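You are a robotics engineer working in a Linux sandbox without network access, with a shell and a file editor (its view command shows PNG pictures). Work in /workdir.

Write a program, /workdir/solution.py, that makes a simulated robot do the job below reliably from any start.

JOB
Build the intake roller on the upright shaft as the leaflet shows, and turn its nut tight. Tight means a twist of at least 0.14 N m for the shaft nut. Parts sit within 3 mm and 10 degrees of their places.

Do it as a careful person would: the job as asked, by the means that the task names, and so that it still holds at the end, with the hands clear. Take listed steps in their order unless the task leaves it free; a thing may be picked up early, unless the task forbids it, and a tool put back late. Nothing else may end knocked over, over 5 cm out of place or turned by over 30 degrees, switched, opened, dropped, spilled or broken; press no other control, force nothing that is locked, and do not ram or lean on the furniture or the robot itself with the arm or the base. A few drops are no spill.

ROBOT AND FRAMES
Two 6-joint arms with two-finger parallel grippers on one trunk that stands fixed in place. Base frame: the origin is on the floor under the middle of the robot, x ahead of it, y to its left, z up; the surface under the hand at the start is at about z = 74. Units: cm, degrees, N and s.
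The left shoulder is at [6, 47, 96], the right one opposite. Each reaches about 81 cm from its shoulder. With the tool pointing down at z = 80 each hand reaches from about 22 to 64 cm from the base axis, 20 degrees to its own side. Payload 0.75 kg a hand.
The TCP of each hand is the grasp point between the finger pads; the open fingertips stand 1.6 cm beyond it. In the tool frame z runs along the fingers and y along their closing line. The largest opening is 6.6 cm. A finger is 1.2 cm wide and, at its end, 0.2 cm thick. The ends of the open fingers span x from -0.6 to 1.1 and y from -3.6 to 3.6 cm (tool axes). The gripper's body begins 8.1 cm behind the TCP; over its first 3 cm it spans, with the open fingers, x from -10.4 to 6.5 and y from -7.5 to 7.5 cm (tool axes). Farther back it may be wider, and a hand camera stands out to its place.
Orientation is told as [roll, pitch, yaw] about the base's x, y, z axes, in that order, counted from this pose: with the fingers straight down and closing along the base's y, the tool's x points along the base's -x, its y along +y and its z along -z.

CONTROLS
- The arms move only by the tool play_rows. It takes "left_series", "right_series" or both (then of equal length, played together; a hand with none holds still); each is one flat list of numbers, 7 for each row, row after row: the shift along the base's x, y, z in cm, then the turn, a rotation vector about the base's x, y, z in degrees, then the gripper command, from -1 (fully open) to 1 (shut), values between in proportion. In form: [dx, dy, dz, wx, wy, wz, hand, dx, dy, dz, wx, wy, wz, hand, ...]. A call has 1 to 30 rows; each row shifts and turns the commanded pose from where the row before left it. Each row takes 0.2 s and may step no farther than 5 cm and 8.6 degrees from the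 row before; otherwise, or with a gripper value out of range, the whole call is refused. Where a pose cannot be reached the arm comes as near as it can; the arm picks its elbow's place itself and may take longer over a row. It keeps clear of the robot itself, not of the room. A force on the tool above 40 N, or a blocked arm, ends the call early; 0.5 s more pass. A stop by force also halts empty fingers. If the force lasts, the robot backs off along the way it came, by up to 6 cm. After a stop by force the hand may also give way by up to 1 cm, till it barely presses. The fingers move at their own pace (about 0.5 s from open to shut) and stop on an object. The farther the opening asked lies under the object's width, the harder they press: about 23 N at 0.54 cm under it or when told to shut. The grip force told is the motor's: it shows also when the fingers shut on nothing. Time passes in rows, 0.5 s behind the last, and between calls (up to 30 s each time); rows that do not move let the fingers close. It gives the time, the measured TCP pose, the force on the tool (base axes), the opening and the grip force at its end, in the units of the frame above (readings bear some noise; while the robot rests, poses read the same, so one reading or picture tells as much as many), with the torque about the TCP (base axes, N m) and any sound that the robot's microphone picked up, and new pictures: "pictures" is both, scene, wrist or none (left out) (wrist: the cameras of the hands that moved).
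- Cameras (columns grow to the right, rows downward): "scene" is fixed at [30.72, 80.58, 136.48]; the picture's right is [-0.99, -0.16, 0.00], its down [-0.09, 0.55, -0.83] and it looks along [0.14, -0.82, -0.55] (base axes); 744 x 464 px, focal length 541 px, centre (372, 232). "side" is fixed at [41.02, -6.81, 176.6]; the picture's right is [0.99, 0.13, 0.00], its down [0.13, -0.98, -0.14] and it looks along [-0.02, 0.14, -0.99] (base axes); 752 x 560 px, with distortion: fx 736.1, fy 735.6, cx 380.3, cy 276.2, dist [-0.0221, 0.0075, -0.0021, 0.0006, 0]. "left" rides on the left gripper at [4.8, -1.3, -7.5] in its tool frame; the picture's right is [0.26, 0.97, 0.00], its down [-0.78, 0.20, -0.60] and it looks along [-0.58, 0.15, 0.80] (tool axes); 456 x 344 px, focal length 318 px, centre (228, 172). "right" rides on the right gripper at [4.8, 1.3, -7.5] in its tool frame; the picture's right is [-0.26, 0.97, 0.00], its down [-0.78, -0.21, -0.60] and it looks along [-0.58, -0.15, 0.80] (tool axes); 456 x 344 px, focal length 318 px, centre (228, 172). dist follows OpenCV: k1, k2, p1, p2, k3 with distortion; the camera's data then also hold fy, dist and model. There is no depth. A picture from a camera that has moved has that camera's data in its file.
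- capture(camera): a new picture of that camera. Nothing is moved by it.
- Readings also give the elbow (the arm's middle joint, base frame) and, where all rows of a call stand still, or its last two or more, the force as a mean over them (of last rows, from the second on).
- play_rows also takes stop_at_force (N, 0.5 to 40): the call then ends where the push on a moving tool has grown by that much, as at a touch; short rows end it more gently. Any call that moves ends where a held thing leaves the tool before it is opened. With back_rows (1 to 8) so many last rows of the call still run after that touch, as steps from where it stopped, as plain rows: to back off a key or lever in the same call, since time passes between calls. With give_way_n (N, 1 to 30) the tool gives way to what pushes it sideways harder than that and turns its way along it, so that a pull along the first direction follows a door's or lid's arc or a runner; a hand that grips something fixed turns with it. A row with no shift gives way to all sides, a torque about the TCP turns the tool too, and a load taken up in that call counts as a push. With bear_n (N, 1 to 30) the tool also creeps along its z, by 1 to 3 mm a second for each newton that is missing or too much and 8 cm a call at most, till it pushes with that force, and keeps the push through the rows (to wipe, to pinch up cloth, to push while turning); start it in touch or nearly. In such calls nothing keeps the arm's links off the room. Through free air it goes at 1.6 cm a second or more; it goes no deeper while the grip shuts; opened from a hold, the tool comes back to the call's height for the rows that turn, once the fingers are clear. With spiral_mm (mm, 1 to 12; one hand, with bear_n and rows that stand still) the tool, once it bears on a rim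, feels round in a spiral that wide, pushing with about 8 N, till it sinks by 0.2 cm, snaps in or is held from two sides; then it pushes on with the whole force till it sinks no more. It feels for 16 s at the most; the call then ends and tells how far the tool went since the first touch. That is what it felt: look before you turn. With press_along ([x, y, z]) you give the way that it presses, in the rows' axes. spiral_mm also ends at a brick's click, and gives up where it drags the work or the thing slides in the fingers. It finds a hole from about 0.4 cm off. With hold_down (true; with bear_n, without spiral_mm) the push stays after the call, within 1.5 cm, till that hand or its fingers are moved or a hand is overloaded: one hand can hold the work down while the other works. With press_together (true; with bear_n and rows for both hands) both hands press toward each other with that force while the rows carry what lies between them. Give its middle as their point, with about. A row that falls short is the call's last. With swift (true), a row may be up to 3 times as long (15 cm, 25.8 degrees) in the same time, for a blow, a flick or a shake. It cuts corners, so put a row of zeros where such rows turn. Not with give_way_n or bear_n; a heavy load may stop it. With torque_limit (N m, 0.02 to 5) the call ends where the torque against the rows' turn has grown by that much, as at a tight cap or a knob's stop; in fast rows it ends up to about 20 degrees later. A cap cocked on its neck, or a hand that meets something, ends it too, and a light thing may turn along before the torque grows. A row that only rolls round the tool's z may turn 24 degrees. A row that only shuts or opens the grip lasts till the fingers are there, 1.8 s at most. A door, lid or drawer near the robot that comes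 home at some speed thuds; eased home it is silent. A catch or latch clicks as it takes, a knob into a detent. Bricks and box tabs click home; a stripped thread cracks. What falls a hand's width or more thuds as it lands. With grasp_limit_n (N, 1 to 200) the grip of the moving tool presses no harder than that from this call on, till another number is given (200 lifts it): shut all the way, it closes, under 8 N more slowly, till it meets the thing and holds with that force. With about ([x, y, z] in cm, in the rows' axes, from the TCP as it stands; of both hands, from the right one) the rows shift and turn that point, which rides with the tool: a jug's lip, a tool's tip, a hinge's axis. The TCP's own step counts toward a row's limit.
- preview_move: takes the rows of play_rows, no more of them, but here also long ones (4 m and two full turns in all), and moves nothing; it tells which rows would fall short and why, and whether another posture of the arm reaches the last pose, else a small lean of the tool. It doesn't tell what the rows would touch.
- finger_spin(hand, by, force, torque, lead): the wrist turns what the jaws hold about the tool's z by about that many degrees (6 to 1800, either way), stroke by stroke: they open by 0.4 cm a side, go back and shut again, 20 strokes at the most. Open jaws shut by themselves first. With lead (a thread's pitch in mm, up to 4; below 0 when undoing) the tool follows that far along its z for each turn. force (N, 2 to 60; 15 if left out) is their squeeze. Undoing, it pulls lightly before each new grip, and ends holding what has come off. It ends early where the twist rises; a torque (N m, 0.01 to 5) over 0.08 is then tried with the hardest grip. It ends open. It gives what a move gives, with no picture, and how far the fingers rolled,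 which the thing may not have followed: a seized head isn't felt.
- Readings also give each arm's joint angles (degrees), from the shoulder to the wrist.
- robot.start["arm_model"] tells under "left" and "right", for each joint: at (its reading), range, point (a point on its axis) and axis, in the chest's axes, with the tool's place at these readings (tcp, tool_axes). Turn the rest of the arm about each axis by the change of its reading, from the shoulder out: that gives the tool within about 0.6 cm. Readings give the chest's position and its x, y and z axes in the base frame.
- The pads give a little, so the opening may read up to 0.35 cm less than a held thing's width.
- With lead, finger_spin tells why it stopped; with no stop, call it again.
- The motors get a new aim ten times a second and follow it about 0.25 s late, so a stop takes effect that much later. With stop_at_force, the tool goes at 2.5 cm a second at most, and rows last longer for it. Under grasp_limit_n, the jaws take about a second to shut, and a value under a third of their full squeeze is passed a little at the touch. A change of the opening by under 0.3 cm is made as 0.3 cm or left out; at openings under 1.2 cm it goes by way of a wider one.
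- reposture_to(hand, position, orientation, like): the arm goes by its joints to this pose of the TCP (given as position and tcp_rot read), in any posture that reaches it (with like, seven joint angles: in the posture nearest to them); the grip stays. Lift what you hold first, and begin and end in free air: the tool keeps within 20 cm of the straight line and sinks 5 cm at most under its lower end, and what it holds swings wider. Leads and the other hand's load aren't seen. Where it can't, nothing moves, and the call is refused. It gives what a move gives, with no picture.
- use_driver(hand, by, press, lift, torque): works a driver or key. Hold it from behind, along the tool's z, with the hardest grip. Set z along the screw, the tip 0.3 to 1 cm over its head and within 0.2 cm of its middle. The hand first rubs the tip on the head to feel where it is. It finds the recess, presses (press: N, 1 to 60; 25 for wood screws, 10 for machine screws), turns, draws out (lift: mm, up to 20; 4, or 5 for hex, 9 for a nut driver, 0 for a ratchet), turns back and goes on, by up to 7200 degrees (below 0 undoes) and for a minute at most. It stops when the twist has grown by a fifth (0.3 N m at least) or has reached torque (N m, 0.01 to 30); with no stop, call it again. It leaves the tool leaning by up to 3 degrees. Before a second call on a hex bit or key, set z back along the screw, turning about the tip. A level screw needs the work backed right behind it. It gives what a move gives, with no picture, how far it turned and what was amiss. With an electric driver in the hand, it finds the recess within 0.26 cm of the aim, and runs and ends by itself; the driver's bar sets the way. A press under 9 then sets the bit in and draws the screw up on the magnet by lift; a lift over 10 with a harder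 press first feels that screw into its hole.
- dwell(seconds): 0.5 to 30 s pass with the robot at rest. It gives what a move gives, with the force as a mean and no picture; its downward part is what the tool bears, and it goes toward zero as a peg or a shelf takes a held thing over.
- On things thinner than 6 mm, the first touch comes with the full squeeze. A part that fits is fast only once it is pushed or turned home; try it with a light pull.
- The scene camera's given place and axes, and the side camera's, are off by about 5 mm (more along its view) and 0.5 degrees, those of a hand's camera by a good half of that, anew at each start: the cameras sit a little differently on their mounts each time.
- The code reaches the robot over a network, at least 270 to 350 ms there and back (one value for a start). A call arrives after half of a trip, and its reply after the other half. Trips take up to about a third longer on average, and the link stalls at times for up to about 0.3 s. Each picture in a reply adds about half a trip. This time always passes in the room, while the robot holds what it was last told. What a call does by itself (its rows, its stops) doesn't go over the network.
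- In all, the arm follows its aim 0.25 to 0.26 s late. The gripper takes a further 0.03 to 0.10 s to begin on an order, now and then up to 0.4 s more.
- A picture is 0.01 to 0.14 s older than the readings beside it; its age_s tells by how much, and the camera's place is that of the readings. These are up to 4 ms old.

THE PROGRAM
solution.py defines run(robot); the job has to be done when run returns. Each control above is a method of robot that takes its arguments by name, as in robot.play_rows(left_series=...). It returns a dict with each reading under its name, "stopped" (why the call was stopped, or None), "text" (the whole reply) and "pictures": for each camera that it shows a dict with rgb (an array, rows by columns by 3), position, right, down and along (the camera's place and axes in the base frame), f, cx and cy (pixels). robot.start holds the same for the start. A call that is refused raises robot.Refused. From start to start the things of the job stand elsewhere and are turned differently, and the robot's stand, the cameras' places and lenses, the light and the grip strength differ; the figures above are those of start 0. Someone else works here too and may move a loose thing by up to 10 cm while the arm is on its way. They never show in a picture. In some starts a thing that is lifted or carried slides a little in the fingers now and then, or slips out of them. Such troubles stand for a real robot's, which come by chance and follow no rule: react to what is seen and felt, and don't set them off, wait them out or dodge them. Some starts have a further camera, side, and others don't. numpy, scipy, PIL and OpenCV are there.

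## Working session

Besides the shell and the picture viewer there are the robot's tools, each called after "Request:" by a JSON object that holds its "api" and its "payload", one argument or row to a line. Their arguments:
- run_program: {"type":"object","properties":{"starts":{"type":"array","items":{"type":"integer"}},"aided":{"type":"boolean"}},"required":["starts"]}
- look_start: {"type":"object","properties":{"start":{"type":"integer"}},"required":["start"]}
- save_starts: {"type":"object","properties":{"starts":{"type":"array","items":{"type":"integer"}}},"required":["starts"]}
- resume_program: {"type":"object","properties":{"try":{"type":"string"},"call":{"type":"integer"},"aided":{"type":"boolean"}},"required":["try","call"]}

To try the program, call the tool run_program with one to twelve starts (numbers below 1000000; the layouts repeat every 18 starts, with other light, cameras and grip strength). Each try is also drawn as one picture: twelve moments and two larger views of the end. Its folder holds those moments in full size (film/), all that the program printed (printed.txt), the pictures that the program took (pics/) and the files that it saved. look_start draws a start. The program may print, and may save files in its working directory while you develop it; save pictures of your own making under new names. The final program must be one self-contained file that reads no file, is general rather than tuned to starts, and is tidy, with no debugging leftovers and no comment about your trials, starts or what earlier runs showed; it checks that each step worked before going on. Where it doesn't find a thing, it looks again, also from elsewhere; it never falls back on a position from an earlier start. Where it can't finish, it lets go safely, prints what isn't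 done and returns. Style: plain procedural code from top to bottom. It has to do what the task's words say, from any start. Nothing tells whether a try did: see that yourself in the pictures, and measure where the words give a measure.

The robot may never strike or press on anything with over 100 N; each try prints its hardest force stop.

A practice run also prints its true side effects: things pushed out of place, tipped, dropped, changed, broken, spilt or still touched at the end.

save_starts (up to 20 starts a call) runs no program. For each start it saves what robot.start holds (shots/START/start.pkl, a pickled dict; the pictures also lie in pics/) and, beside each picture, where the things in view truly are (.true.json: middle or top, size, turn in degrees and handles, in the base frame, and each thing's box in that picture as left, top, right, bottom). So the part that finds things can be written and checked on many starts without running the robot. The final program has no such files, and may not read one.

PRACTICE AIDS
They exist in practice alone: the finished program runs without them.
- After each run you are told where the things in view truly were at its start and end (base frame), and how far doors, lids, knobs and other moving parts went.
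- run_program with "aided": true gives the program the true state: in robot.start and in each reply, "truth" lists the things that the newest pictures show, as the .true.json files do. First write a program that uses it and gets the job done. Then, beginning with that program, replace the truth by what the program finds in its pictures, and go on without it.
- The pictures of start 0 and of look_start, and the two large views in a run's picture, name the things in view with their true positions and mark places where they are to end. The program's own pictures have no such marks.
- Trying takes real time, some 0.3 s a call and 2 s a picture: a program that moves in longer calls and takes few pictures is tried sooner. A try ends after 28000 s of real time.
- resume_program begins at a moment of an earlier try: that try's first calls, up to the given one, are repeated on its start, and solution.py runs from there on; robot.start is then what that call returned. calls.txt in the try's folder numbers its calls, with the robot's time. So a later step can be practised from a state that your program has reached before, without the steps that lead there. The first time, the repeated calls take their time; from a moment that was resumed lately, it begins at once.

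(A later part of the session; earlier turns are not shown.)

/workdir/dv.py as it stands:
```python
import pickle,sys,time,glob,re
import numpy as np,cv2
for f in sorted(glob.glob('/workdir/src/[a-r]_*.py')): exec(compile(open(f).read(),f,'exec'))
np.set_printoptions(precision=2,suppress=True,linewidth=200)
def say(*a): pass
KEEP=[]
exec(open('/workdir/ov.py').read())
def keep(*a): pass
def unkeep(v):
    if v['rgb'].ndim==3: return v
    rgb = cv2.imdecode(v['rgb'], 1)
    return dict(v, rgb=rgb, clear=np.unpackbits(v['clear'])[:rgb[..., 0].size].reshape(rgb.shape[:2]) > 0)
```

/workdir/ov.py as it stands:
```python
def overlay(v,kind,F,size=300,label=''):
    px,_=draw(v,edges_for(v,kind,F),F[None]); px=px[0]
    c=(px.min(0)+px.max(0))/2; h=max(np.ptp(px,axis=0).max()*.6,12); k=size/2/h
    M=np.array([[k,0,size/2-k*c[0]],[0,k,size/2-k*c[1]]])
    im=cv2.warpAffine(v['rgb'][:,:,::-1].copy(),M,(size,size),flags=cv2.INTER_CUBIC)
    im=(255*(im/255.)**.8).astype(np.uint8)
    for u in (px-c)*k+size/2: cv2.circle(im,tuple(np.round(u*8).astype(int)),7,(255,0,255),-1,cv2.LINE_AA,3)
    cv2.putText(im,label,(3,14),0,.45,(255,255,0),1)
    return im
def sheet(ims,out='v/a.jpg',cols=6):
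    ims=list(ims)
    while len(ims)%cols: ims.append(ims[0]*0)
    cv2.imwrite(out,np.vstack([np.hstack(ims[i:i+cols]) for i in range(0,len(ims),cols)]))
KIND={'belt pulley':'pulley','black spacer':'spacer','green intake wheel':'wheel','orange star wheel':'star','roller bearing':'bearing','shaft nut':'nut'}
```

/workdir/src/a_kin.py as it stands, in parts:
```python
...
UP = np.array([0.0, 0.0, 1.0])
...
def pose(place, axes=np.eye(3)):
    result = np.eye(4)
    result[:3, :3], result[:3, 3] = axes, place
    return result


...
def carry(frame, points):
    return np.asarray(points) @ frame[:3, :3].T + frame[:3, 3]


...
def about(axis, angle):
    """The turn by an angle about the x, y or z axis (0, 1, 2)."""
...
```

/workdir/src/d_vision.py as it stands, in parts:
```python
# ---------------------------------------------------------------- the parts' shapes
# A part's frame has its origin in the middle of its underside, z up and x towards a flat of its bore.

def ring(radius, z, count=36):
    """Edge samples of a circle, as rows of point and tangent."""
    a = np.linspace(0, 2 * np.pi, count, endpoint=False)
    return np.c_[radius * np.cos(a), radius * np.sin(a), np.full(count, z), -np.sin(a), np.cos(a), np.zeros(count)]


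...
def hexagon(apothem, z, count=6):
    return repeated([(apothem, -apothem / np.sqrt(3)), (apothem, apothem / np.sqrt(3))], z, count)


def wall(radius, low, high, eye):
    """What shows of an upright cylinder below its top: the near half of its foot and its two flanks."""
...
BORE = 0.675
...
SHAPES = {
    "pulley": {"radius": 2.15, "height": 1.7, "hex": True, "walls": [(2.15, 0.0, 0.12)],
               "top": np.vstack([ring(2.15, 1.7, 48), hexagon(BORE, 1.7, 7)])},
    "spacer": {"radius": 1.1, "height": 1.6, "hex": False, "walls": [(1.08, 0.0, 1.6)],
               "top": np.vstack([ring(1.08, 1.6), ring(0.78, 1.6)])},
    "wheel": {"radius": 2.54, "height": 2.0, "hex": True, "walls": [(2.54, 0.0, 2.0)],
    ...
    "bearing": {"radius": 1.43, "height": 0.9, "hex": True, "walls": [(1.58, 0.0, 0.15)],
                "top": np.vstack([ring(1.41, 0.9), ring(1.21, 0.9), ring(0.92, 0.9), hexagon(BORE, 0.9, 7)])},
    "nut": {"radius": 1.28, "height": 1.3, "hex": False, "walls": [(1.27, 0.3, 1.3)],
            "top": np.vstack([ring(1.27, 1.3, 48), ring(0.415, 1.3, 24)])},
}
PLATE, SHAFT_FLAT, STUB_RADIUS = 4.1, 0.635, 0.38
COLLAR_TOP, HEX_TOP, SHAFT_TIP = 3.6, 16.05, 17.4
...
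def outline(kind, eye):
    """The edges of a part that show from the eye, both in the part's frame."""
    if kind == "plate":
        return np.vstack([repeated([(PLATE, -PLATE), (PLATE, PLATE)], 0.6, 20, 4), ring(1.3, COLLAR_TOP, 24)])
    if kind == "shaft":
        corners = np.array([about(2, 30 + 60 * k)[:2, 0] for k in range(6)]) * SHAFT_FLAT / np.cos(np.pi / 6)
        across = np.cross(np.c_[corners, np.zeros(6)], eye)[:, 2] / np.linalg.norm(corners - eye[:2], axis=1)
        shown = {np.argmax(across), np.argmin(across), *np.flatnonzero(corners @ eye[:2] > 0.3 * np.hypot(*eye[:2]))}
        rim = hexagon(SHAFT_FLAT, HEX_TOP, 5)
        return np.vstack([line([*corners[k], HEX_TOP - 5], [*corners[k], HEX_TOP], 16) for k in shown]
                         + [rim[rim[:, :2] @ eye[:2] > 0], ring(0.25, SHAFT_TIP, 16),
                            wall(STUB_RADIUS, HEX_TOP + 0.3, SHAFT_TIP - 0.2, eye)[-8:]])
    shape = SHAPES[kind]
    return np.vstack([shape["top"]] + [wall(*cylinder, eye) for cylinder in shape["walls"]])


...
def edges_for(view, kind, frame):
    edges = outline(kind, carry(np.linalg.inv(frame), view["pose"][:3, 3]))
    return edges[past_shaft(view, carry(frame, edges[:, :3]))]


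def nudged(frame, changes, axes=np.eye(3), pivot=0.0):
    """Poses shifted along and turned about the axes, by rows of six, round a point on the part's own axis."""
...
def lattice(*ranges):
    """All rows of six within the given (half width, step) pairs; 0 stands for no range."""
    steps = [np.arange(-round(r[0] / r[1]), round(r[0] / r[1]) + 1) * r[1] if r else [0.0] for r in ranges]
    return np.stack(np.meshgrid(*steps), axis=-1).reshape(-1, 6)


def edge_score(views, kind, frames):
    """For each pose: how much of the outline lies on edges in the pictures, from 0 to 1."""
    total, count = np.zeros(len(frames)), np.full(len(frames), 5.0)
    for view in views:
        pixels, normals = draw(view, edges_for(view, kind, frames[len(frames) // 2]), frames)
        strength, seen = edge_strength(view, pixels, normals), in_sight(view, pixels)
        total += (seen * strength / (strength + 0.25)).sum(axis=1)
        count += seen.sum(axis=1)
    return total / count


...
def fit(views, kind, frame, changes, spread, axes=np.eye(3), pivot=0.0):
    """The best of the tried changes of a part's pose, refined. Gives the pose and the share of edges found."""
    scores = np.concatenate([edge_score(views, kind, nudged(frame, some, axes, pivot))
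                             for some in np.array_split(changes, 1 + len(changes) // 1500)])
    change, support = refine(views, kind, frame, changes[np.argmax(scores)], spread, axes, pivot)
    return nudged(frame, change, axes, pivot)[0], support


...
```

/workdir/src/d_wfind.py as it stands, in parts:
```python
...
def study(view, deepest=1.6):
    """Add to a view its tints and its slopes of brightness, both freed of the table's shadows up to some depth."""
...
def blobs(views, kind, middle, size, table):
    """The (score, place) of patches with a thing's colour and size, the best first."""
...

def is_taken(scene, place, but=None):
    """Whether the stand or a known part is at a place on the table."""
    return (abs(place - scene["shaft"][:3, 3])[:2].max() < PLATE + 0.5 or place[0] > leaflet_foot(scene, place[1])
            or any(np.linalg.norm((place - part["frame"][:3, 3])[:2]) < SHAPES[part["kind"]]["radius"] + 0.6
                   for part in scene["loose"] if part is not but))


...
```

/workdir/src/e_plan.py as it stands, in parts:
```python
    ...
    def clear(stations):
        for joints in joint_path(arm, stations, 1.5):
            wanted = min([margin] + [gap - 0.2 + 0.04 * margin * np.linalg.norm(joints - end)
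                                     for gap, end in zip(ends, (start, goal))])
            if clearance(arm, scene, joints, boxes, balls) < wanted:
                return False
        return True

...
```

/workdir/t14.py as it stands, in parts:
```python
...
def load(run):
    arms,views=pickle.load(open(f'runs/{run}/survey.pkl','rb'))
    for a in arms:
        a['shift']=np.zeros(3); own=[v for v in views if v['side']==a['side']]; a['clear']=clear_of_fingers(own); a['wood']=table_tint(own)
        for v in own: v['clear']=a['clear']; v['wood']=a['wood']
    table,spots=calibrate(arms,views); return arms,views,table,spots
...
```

View /workdir/v/a.jpg

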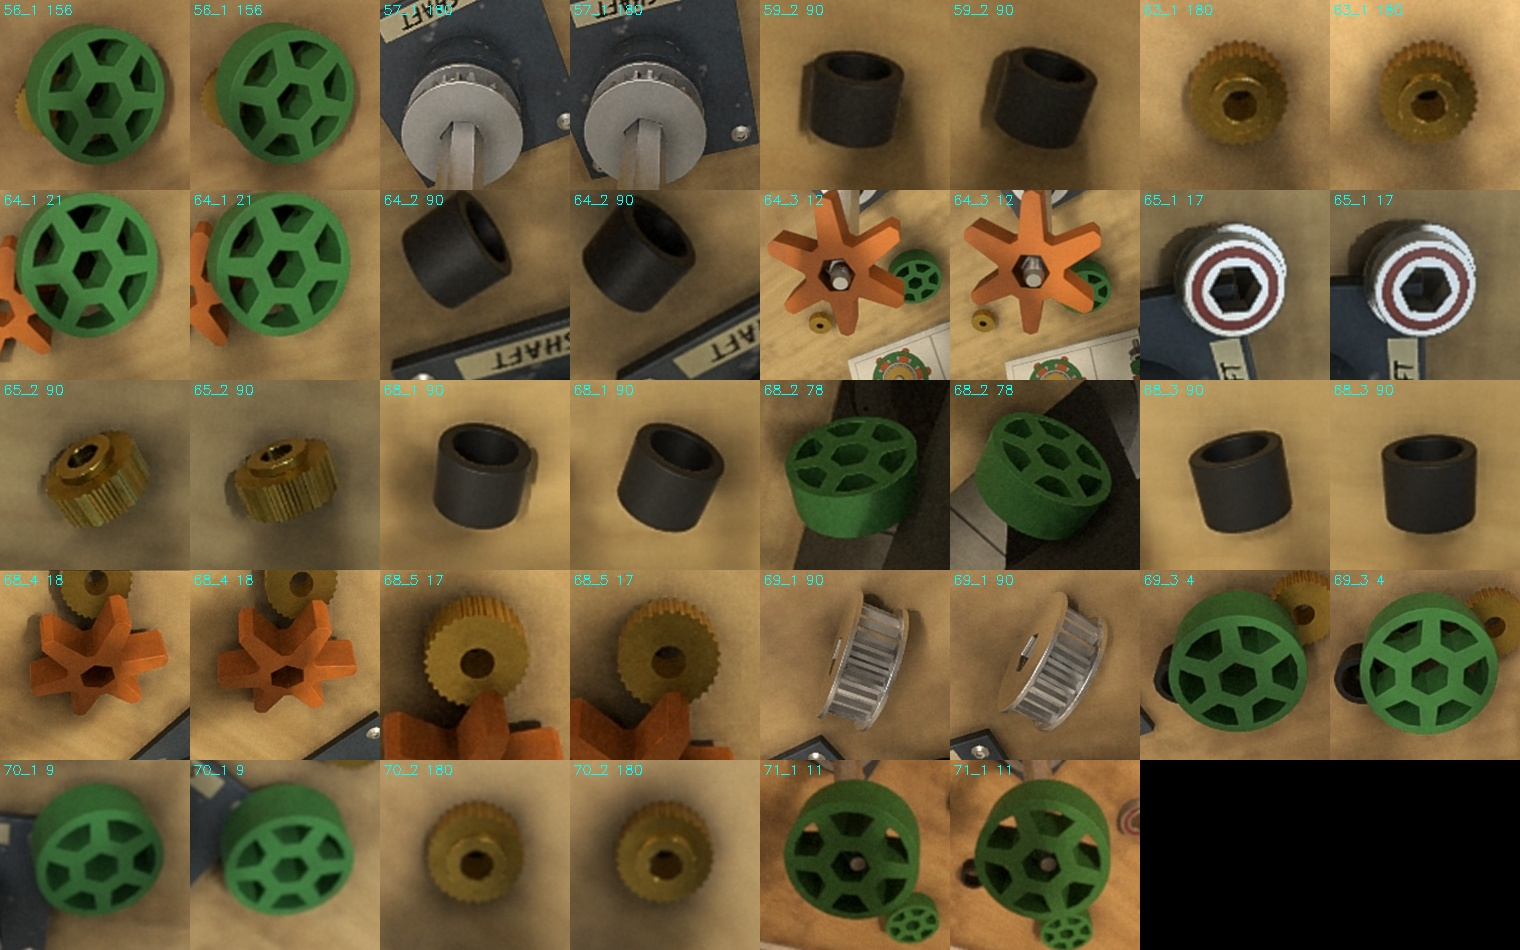

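```bash
cd /workdir && python3 - <<'E'
p='src/d_vision.py'; s=open(p).read()
s=s.replace('''                "top": np.vstack([ring(1.41, 0.9), ring(1.21, 0.9), ring(0.92, 0.9), hexagon(BORE, 0.9, 7)])},
''','''                "top": np.vstack([ring(1.41, 0.9), ring(1.21, 0.9), ring(0.92, 0.9), hexagon(BORE, 0.9, 7)]),
                "over": {"walls": [(1.41, 0.0, 0.75)],
                         "top": np.vstack([ring(1.58, 0.9), ring(1.21, 0.9), ring(0.92, 0.9), hexagon(BORE, 0.9, 7)])}},
''')
s=s.replace('''            "top": np.vstack([ring(1.27, 1.3, 48), ring(0.415, 1.3, 24)])},
''','''            "top": np.vstack([ring(1.27, 1.3, 48), ring(0.415, 1.3, 24)]),
            "over": {"walls": [(1.27, 0.0, 1.0)],
                     "top": np.vstack([ring(1.27, 1.0, 40), ring(0.72, 1.3, 32), ring(0.415, 1.3, 24)])}},
''')
s=s.replace('''    shape = SHAPES[kind]
    return np.vstack([shape["top"]] + [wall(*cylinder, eye) for cylinder in shape["walls"]])
''','''    shape, flip, lift = SHAPES[kind], np.ones(3), np.zeros(3)
    if eye[2] < shape["height"] / 2:
        shape, flip, lift = shape.get("over", shape), np.array([1, -1, -1]), shape["height"] * UP
    edges = np.vstack([shape["top"]] + [wall(*cylinder, eye * flip + lift) for cylinder in shape["walls"]])
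    return np.c_[edges[:, :3] * flip + lift, edges[:, 3:] * flip]
''')
s=s.replace('''# A part's frame has its origin in the middle of its underside, z up and x towards a flat of its bore.
''','''# A part's frame has its origin in the middle of its underside, z up and x towards a flat of its bore.
# A part that looks different when turned over has that shape as "over".
''')
open(p,'w').write(s)
p='src/d_wfind.py'; s=open(p).read()
s=s.replace('''def is_taken(''','''def depth_below(kind, axis):
    """How far a part with this axis reaches below its middle."""
    return SHAPES[kind]["height"] / 2 * abs(axis[2]) + SHAPES[kind]["radius"] * np.hypot(axis[0], axis[1])


def middle_of(kind, frame):
    return carry(frame, SHAPES[kind]["height"] / 2 * UP)


def fit_any_way(views, kind, point, floor):
    """The pose of a part that stands, leans or lies near a point and above a floor, and the share of its edges found."""
    shape = SHAPES[kind]
    half, step = shape["height"] / 2, 0.12 + 0.08 * shape["radius"]
    soft = [dict(view, slopes=[3 * cv2.GaussianBlur(slope, (0, 0), 11 * step) for slope in view["slopes"]]) for view in views]
    tilts = [0, 12, 24, 90] + ([78, 102, 156, 168, 180] if "over" in shape else [76])
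    coarse = []
    for tilt in tilts:
        count = 1 + int(27 * np.sin(np.radians(tilt)))
        for way in np.arange(count) * 360 / count:
            for yaw in range(0, 60 if kind == "star" else 1, 15):
                axes = about(2, way) @ about(1, tilt) @ about(2, yaw - way)
                middle = np.r_[point[:2], floor + depth_below(kind, axes[:, 2])]
                shifts = lattice((1.2, step), (1.2, step), (0 if 45 < tilt < 135 else 0.9, step), 0, 0, 0)
                shifts[:, 2] -= shifts[:, 2].min()
                frames = nudged(pose(middle - half * axes[:, 2], axes), shifts)
                scores = edge_score(soft, kind, frames, 3)
                coarse.append((scores.max(), frames[np.argmax(scores)]))
    found = []
    for _, frame in sorted(coarse, key=lambda c: -c[0])[:10]:
        for changes in (lattice(0, 0, 0, 0, 0, (30, 5) if shape["hex"] else 0),
                        lattice((step, step / 2), (step, step / 2), (step, step / 2), (6, 6), (6, 6), 0),
                        lattice(0, 0, 0, 0, 0, (30, 5) if shape["hex"] else 0)):
            frame, support = fit(views, kind, frame, changes, [1, 1, 1, 20, 20, 50], frame[:3, :3], half)
        sunk = floor + depth_below(kind, frame[:3, 2]) - middle_of(kind, frame)[2]
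        found.append((support * edge_score(views, kind, frame[None])[0] * np.clip(1.3 - 2 * sunk, 0, 1), frame, support))
    DEV.append(found)  #DEV
    return max(found, key=lambda f: f[0])[1:]


def is_taken(''')
open(p,'w').write(s)
p='src/d_vision.py'; s=open(p).read()
s=s.replace('def edge_score(views, kind, frames):','def edge_score(views, kind, frames, every=1):').replace('edges_for(view, kind, frames[len(frames) // 2]), frames)','edges_for(view, kind, frames[len(frames) // 2])[::every], frames)')
open(p,'w').write(s)
E
echo "DEV = []" >> src/dev.py; echo "DEV=[]" >> dv.py
cat > t24.py <<'E'
exec(open('dv.py').read())
ims=[]
for f in sorted(glob.glob('runs/%s_*/odd_*.pkl'%sys.argv[1])):
    t,kind,views,scene=pickle.load(open(f,'rb'))
    if len(views)<4 or f[14:16]=='57': continue
    off=scene['shaft'][:3,3]-np.r_[np.round(scene['shaft'][:2,3]),74]; off[2]=scene['table']-74
    c=np.array(t['centre'])+off
    for v in views: study(v, 0 if c[2]>85 else 1.6)
    far,near=views[:-3],views[-3:]
    bl=blobs(far,kind,c[:2],(12,12),scene['table']) if c[2]<85 else [(1,scene['shaft'][:3,3])]
    d=[np.hypot(*(p-c)[:2]) for s,p in bl]
    k=int(np.argmin(d)) if d and min(d)<2 else None
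    point=bl[k][1] if k is not None else c+[.5,.5,0]
    t0=time.time(); DEV.clear()
    F,sup=fit_any_way(near,kind,point,scene['table'] if c[2]<85 else scene['shaft'][2,3]+HEX_TOP-0.9)
    print(f[14:16]+f[-6:-4],kind,'blob',None if k is None else (k,round(float(bl[k][0]),2),round(d[k],1)),'err',middle_of(kind,F)-c,'tilt',round(np.degrees(np.arccos(F[2,2]))),t['tilt'],'sup %.2f'%sup,'%.0fs'%(time.time()-t0),[(round(float(r),2),round(np.degrees(np.arccos(G[2,2])))) for r,G,_ in sorted(DEV[0],key=lambda x:-x[0])[::3]])
    ims.append(overlay(near[0],kind,F,size=250,label=f[14:16]+f[-6:-4]))
sheet(ims,cols=6)
E
python3 t24.py 027
```

```text
56_1 wheel blob (0, 0.71, np.float64(0.2)) err [ 0.02 -0.04  0.05] tilt 23 156 sup 0.89 2s [(0.72, 23), (0.72, 23), (0.72, 23), (0.15, 73)]
59_2 spacer blob (0, 0.69, np.float64(0.2)) err [ 0.17  0.05 -0.07] tilt 91 90 sup 0.78 1s [(0.57, 91), (0.57, 91), (0.19, 25), (0.12, 20)]
63_1 nut blob (0, 0.62, np.float64(0.0)) err [-0.15 -0.05  0.09] tilt 19 180 sup 0.65 2s [(0.31, 19), (0.3, 3), (0.29, 4), (0.21, 23)]
64_1 wheel blob (0, 0.62, np.float64(0.8)) err [-0.85 -0.05 -0.09] tilt 21 21 sup 0.84 2s [(0.72, 21), (0.71, 21), (0.71, 21), (0.53, 19)]
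64_2 spacer blob (0, 0.55, np.float64(1.2)) err [-0.97 -0.08 -0.12] tilt 91 90 sup 0.82 2s [(0.63, 91), (0.62, 91), (0.62, 91), (0.17, 12)]
64_3 star blob (0, 1.0, np.float64(0.9)) err [-1.07  0.04  0.05] tilt 13 12 sup 0.75 2s [(0.56, 13), (0.56, 13), (0.55, 13), (0.18, 4)]
65_1 bearing blob (0, 0.32, np.float64(0.3)) err [ 0.08  0.05 -0.01] tilt 15 17 sup 0.94 3s [(0.84, 15), (0.78, 14), (0.6, 173), (0.57, 175)]
65_2 nut blob (0, 0.43, np.float64(0.4)) err [ 0.03 -0.01  0.05] tilt 90 90 sup 0.77 2s [(0.5, 90), (0.49, 90), (0.48, 90), (0.0, 26)]
68_1 spacer blob (0, 0.66, np.float64(0.2)) err [ 0.14  0.08 -0.05] tilt 90 90 sup 0.91 1s [(0.7, 90), (0.69, 90), (0.68, 90), (0.1, 6)]
68_2 wheel blob (0, 0.34, np.float64(0.9)) err [0.06 0.05 0.04] tilt 78 78 sup 0.76 2s [(0.2, 78), (0.16, 81), (0.1, 73), (0.02, 90)]
68_3 spacer blob (0, 0.66, np.float64(0.3)) err [0.15 0.15 0.08] tilt 91 90 sup 0.79 1s [(0.62, 91), (0.59, 91), (0.32, 93), (0.15, 17)]
68_4 star blob (0, 0.67, np.float64(0.6)) err [-0.02  0.02 -0.04] tilt 17 18 sup 0.74 2s [(0.47, 17), (0.46, 17), (0.19, 15), (0.03, 22)]
68_5 nut blob (0, 0.73, np.float64(0.3)) err [-0.21 -0.13 -0.2 ] tilt 0 17 sup 0.82 2s [(0.55, 0), (0.55, 1), (0.54, 1), (0.3, 14)]
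69_1 pulley blob (0, 0.34, np.float64(1.1)) err [ 0.33 -0.02 -0.32] tilt 87 90 sup 0.49 1s [(0.17, 87), (0.09, 75), (0.07, 94), (0.01, 86)]
69_3 wheel blob (0, 0.57, np.float64(0.4)) err [0.07 0.05 0.03] tilt 5 4 sup 0.88 2s [(0.75, 5), (0.74, 4), (0.74, 4), (0.1, 90)]
70_1 wheel blob (0, 0.7, np.float64(0.4)) err [ 0.03  0.04 -0.08] tilt 9 9 sup 0.82 2s [(0.65, 9), (0.65, 9), (0.64, 9), (0.16, 14)]
70_2 nut blob (0, 0.75, np.float64(0.0)) err [-0.21 -0.    0.28] tilt 12 180 sup 0.58 2s [(0.34, 12), (0.29, 3), (0.26, 7), (0.22, 21)]
71_1 wheel blob (0, 1.0, np.float64(0.1)) err [ 0.06 -0.01 -0.  ] tilt 11 11 sup 0.80 2s [(0.61, 11), (0.61, 11), (0.12, 99), (0.09, 81)]
```

View /workdir/v/a.jpg

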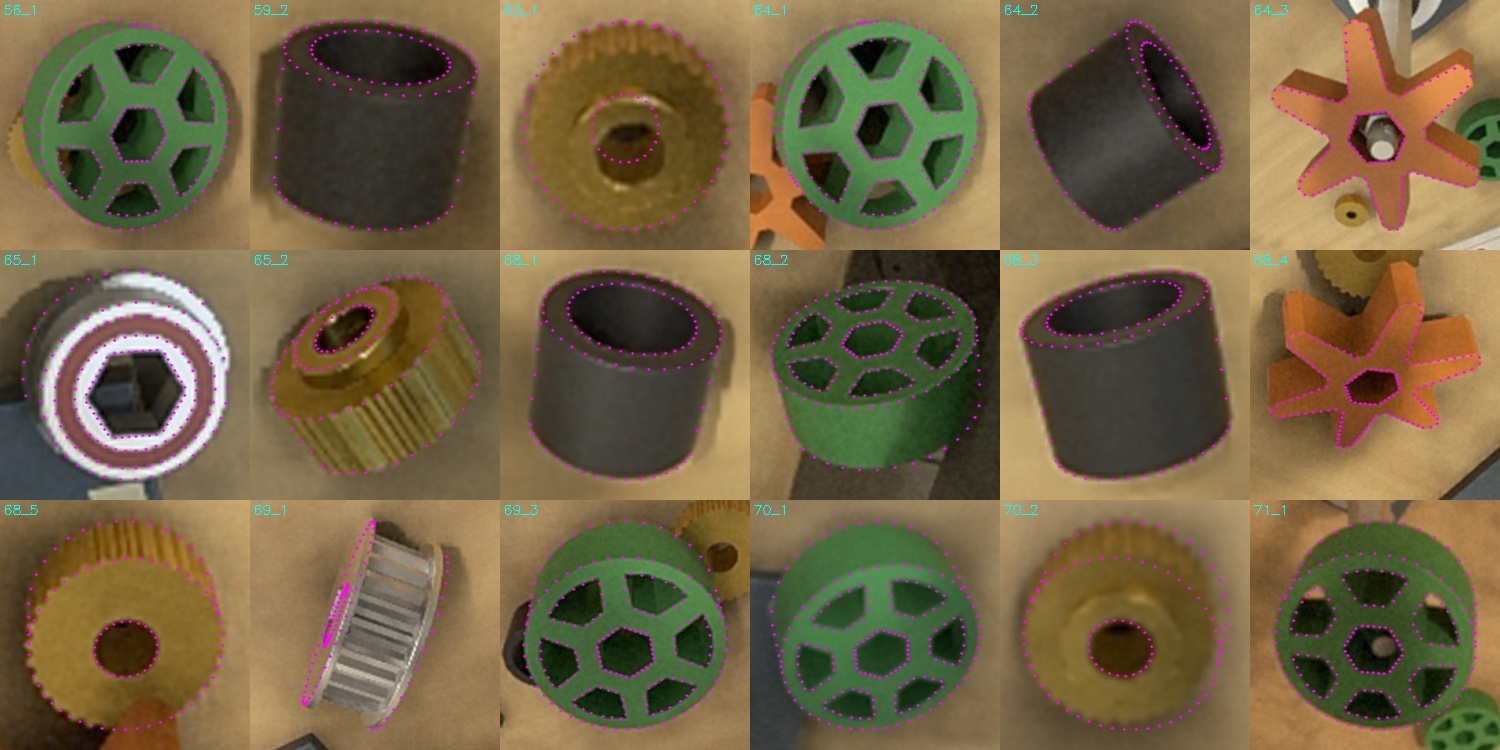

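```bash
cd /workdir && python3 - <<'E'
p='src/d_wfind.py'; s=open(p).read()
a=s.index('def fit_any_way'); b=s.index('def is_taken')
s=s[:a]+'''def rough_poses(views, kind, point, floor, tilts, step):
    """The poses at the given tilts, near a point and above a floor, that agree best with blurred pictures."""
    found = []
    for tilt in tilts:
        count = 1 + int(27 * np.sin(np.radians(tilt)))
        shifts = lattice((1.2, step), (1.2, step), (step if 45 < tilt < 135 else 0.9, step), 0, 0, 0)
        shifts[:, 2] -= shifts[:, 2].min()
        for way in np.arange(count) * 360 / count:
            for yaw in range(0, 60 if kind == "star" else 1, 15):
                axes = about(2, way) @ about(1, tilt) @ about(2, yaw - way)
                middle = np.r_[point[:2], floor + depth_below(kind, axes[:, 2])]
                frames = nudged(pose(middle - SHAPES[kind]["height"] / 2 * axes[:, 2], axes), shifts)
                scores = edge_score(views, kind, frames, 2)
                found.append((scores.max(), frames[np.argmax(scores)]))
    return [frame for _, frame in sorted(found, key=lambda f: -f[0])[:6]]


def fit_any_way(views, kind, point, floor):
    """The pose of a part that stands, leans or lies near a point and above a floor, and the share of its edges found."""
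    shape = SHAPES[kind]
    step, yaws = 0.1 + 0.08 * shape["radius"], lattice(0, 0, 0, 0, 0, (30, 5) if shape["hex"] else 0)
    near = lattice((step, step / 2), (step, step / 2), (step, step / 2), (6, 6), (6, 6), 0)
    soft = [dict(view, slopes=[3 * cv2.GaussianBlur(s, (0, 0), 10 * step) for s in view["slopes"]]) for view in views]
    found = []
    for tilts in [(0,), (12, 24), (78, 90)] + [(102,), (156, 168), (180,)] * ("over" in shape):
        for frame in rough_poses(soft, kind, point, floor, tilts, step):
            for changes in (yaws, near, yaws):
                frame, support = fit(views, kind, frame, changes, [1, 1, 1, 20, 20, 50], frame[:3, :3], shape["height"] / 2)
            sunk = floor + depth_below(kind, frame[:3, 2]) - middle_of(kind, frame)[2]
            found.append((support * edge_score(views, kind, frame[None])[0] * np.clip(1.6 - 2 * sunk, 0, 1), frame, support))
    DEV.append(found)  #DEV
    return max(found, key=lambda f: f[0])[1:]


'''+s[b:]
open(p,'w').write(s)
E
cat > t25.py <<'E'
exec(open('dv.py').read())
ims=[]
for f in ['runs/027_start63/odd_1.pkl','runs/027_start70/odd_2.pkl','runs/027_start65/odd_2.pkl','runs/027_start68/odd_5.pkl']:
    t,kind,views,scene=pickle.load(open(f,'rb'))
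    for v in views: study(v)
    near=views[-3:]; c=blobs(views[:-3],kind,t['centre'][:2],(5,5),scene['table'])[0][1]
    DEV.clear(); F,sup=fit_any_way(near,kind,c,scene['table'])
    fl=[x for x in DEV[0] if x[1][2,2]<-.7]; up=[x for x in DEV[0] if x[1][2,2]>.7]
    for g in (fl,up):
        r,G,s=max(g,key=lambda x:x[0]); print(f[14:16],round(r,2),round(s,2),round(np.degrees(np.arccos(G[2,2]))),middle_of(kind,G)[2]-scene['table'],end=' | ')
    print()
    ims+= [overlay(v,kind,F,size=380) for v in near[:2]]
sheet(ims,cols=4)
E
python3 t25.py
```

```text
63 0.44 0.76 179 0.6435361994745392 | 63 0.43 0.7 4 0.42353526426747123 | 
70 0.41 0.71 180 0.6500996846303195 | 70 0.44 0.7 3 0.39323371585678046 | 
65 0.19 0.47 172 1.5135902224045736 | 65 0.21 0.48 30 1.0768934392908989 | 
68 0.29 0.58 173 0.8628622380481659 | 68 0.55 0.82 1 0.5952955060161713 | 
```

View /workdir/v/a.jpg

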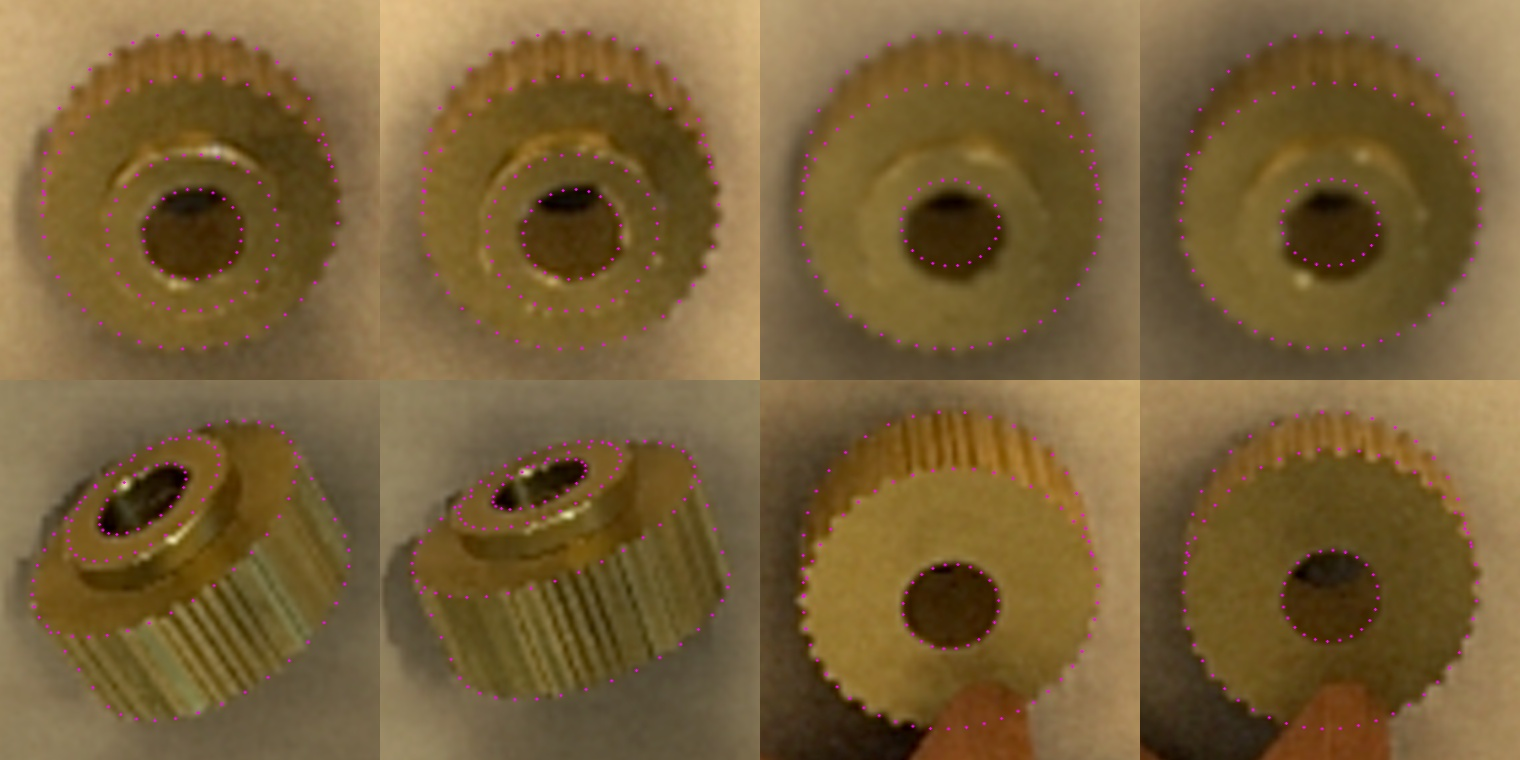

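```bash
cd /workdir && python3 - <<'E'
p='src/d_vision.py'; s=open(p).read()
s=s.replace('''            "over": {"walls": [(1.27, 0.0, 1.0)],
                     "top": np.vstack([ring(1.27, 1.0, 40), ring(0.72, 1.3, 32), ring(0.415, 1.3, 24)])}},''','''            "over": {"walls": [(1.27, 0.0, 1.0), (0.75, 1.0, 1.3)],
                     "top": np.vstack([ring(1.27, 1.0, 48), ring(0.415, 1.3, 24)])}},''')
open(p,'w').write(s)
p='src/d_wfind.py'; s=open(p).read()
s=s.replace("np.clip(1.6 - 2 * sunk, 0, 1)","np.clip(1.15 - sunk, 0, 1)")
open(p,'w').write(s)
E
python3 t25.py; python3 t24.py 027 | cut -c1-150 | sed 's/np.float64//'
```

```text
63 0.55 0.83 178 0.6288344094764824 | 63 0.37 0.7 4 0.42353526426747123 | 
70 0.57 0.85 179 0.6513886369761082 | 70 0.38 0.7 3 0.39323371585678046 | 
65 0.21 0.52 159 0.8595704427887654 | 65 0.21 0.48 30 1.0768934392908989 | 
68 0.36 0.64 173 0.8789998008137871 | 68 0.55 0.82 1 0.5952955060161713 | 
56_1 wheel blob (0, 0.71, (0.2)) err [ 0.02 -0.04  0.05] tilt 23 156 sup 0.89 3s [(0.72, 23), (0.72, 23), (0.72, 23), (0.11, 76), (0.04, 73)
59_2 spacer blob (0, 0.69, (0.2)) err [ 0.17  0.05 -0.07] tilt 91 90 sup 0.77 2s [(0.57, 91), (0.57, 91), (0.17, 10), (0.16, 30), (0.14, 23)
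63_1 nut blob (0, 0.62, (0.0)) err [-0.    0.1  -0.07] tilt 178 180 sup 0.84 4s [(0.55, 178), (0.54, 178), (0.54, 178), (0.37, 3), (0.34, 19
64_1 wheel blob (0, 0.62, (0.8)) err [-0.85 -0.05 -0.09] tilt 21 21 sup 0.84 3s [(0.72, 21), (0.71, 21), (0.44, 20), (0.15, 90), (0.06, 95)]
64_2 spacer blob (0, 0.55, (1.2)) err [-0.97 -0.08 -0.11] tilt 91 90 sup 0.82 3s [(0.63, 91), (0.62, 91), (0.19, 7), (0.17, 8), (0.14, 3)]
64_3 star blob (0, 1.0, (0.9)) err [-1.07  0.04  0.05] tilt 13 12 sup 0.75 5s [(0.56, 13), (0.55, 13), (0.55, 13), (0.09, 94), (0.07, 91), (
65_1 bearing blob (0, 0.32, (0.3)) err [ 0.08  0.06 -0.01] tilt 15 17 sup 0.94 8s [(0.83, 15), (0.83, 15), (0.62, 168), (0.59, 173), (0.57, 
65_2 nut blob (0, 0.43, (0.4)) err [ 0.04 -0.01  0.06] tilt 89 90 sup 0.84 5s [(0.56, 89), (0.55, 90), (0.49, 90), (0.46, 90), (0.2, 30), (0
68_1 spacer blob (0, 0.66, (0.2)) err [ 0.14  0.08 -0.05] tilt 90 90 sup 0.92 3s [(0.7, 90), (0.68, 90), (0.18, 8), (0.15, 6), (0.13, 4)]
68_2 wheel blob (0, 0.34, (0.9)) err [0.06 0.05 0.04] tilt 78 78 sup 0.76 3s [(0.35, 78), (0.15, 81), (0.11, 10), (0.1, 25), (0.08, 13)]
68_3 spacer blob (0, 0.66, (0.3)) err [0.15 0.15 0.08] tilt 91 90 sup 0.79 3s [(0.61, 91), (0.6, 89), (0.17, 14), (0.15, 16), (0.12, 16)]
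68_4 star blob (0, 0.67, (0.6)) err [-0.02  0.03 -0.04] tilt 17 18 sup 0.74 5s [(0.47, 17), (0.46, 17), (0.19, 15), (0.16, 93), (0.12, 76), 
68_5 nut blob (0, 0.73, (0.3)) err [-0.21 -0.13 -0.2 ] tilt 1 17 sup 0.81 5s [(0.55, 1), (0.54, 1), (0.54, 1), (0.34, 173), (0.34, 173), (0.
69_1 pulley blob (0, 0.34, (1.1)) err [ 0.12  0.06 -0.19] tilt 91 90 sup 0.60 2s [(0.32, 91), (0.21, 87), (0.12, 16), (0.11, 32), (0.09, 14)
69_3 wheel blob (0, 0.57, (0.4)) err [0.07 0.05 0.04] tilt 4 4 sup 0.87 3s [(0.74, 4), (0.74, 4), (0.74, 4), (0.09, 79), (0.05, 90)]
70_1 wheel blob (0, 0.7, (0.4)) err [ 0.03  0.04 -0.08] tilt 9 9 sup 0.82 3s [(0.65, 9), (0.64, 9), (0.64, 9), (0.11, 83), (0.05, 75)]
70_2 nut blob (0, 0.75, (0.0)) err [ 0.04  0.03 -0.04] tilt 179 180 sup 0.85 5s [(0.57, 179), (0.56, 179), (0.56, 179), (0.36, 2), (0.34, 10
71_1 wheel blob (0, 1.0, (0.1)) err [ 0.07 -0.01 -0.  ] tilt 11 11 sup 0.80 3s [(0.61, 11), (0.61, 11), (0.38, 11), (0.13, 99), (0.09, 95)]
```

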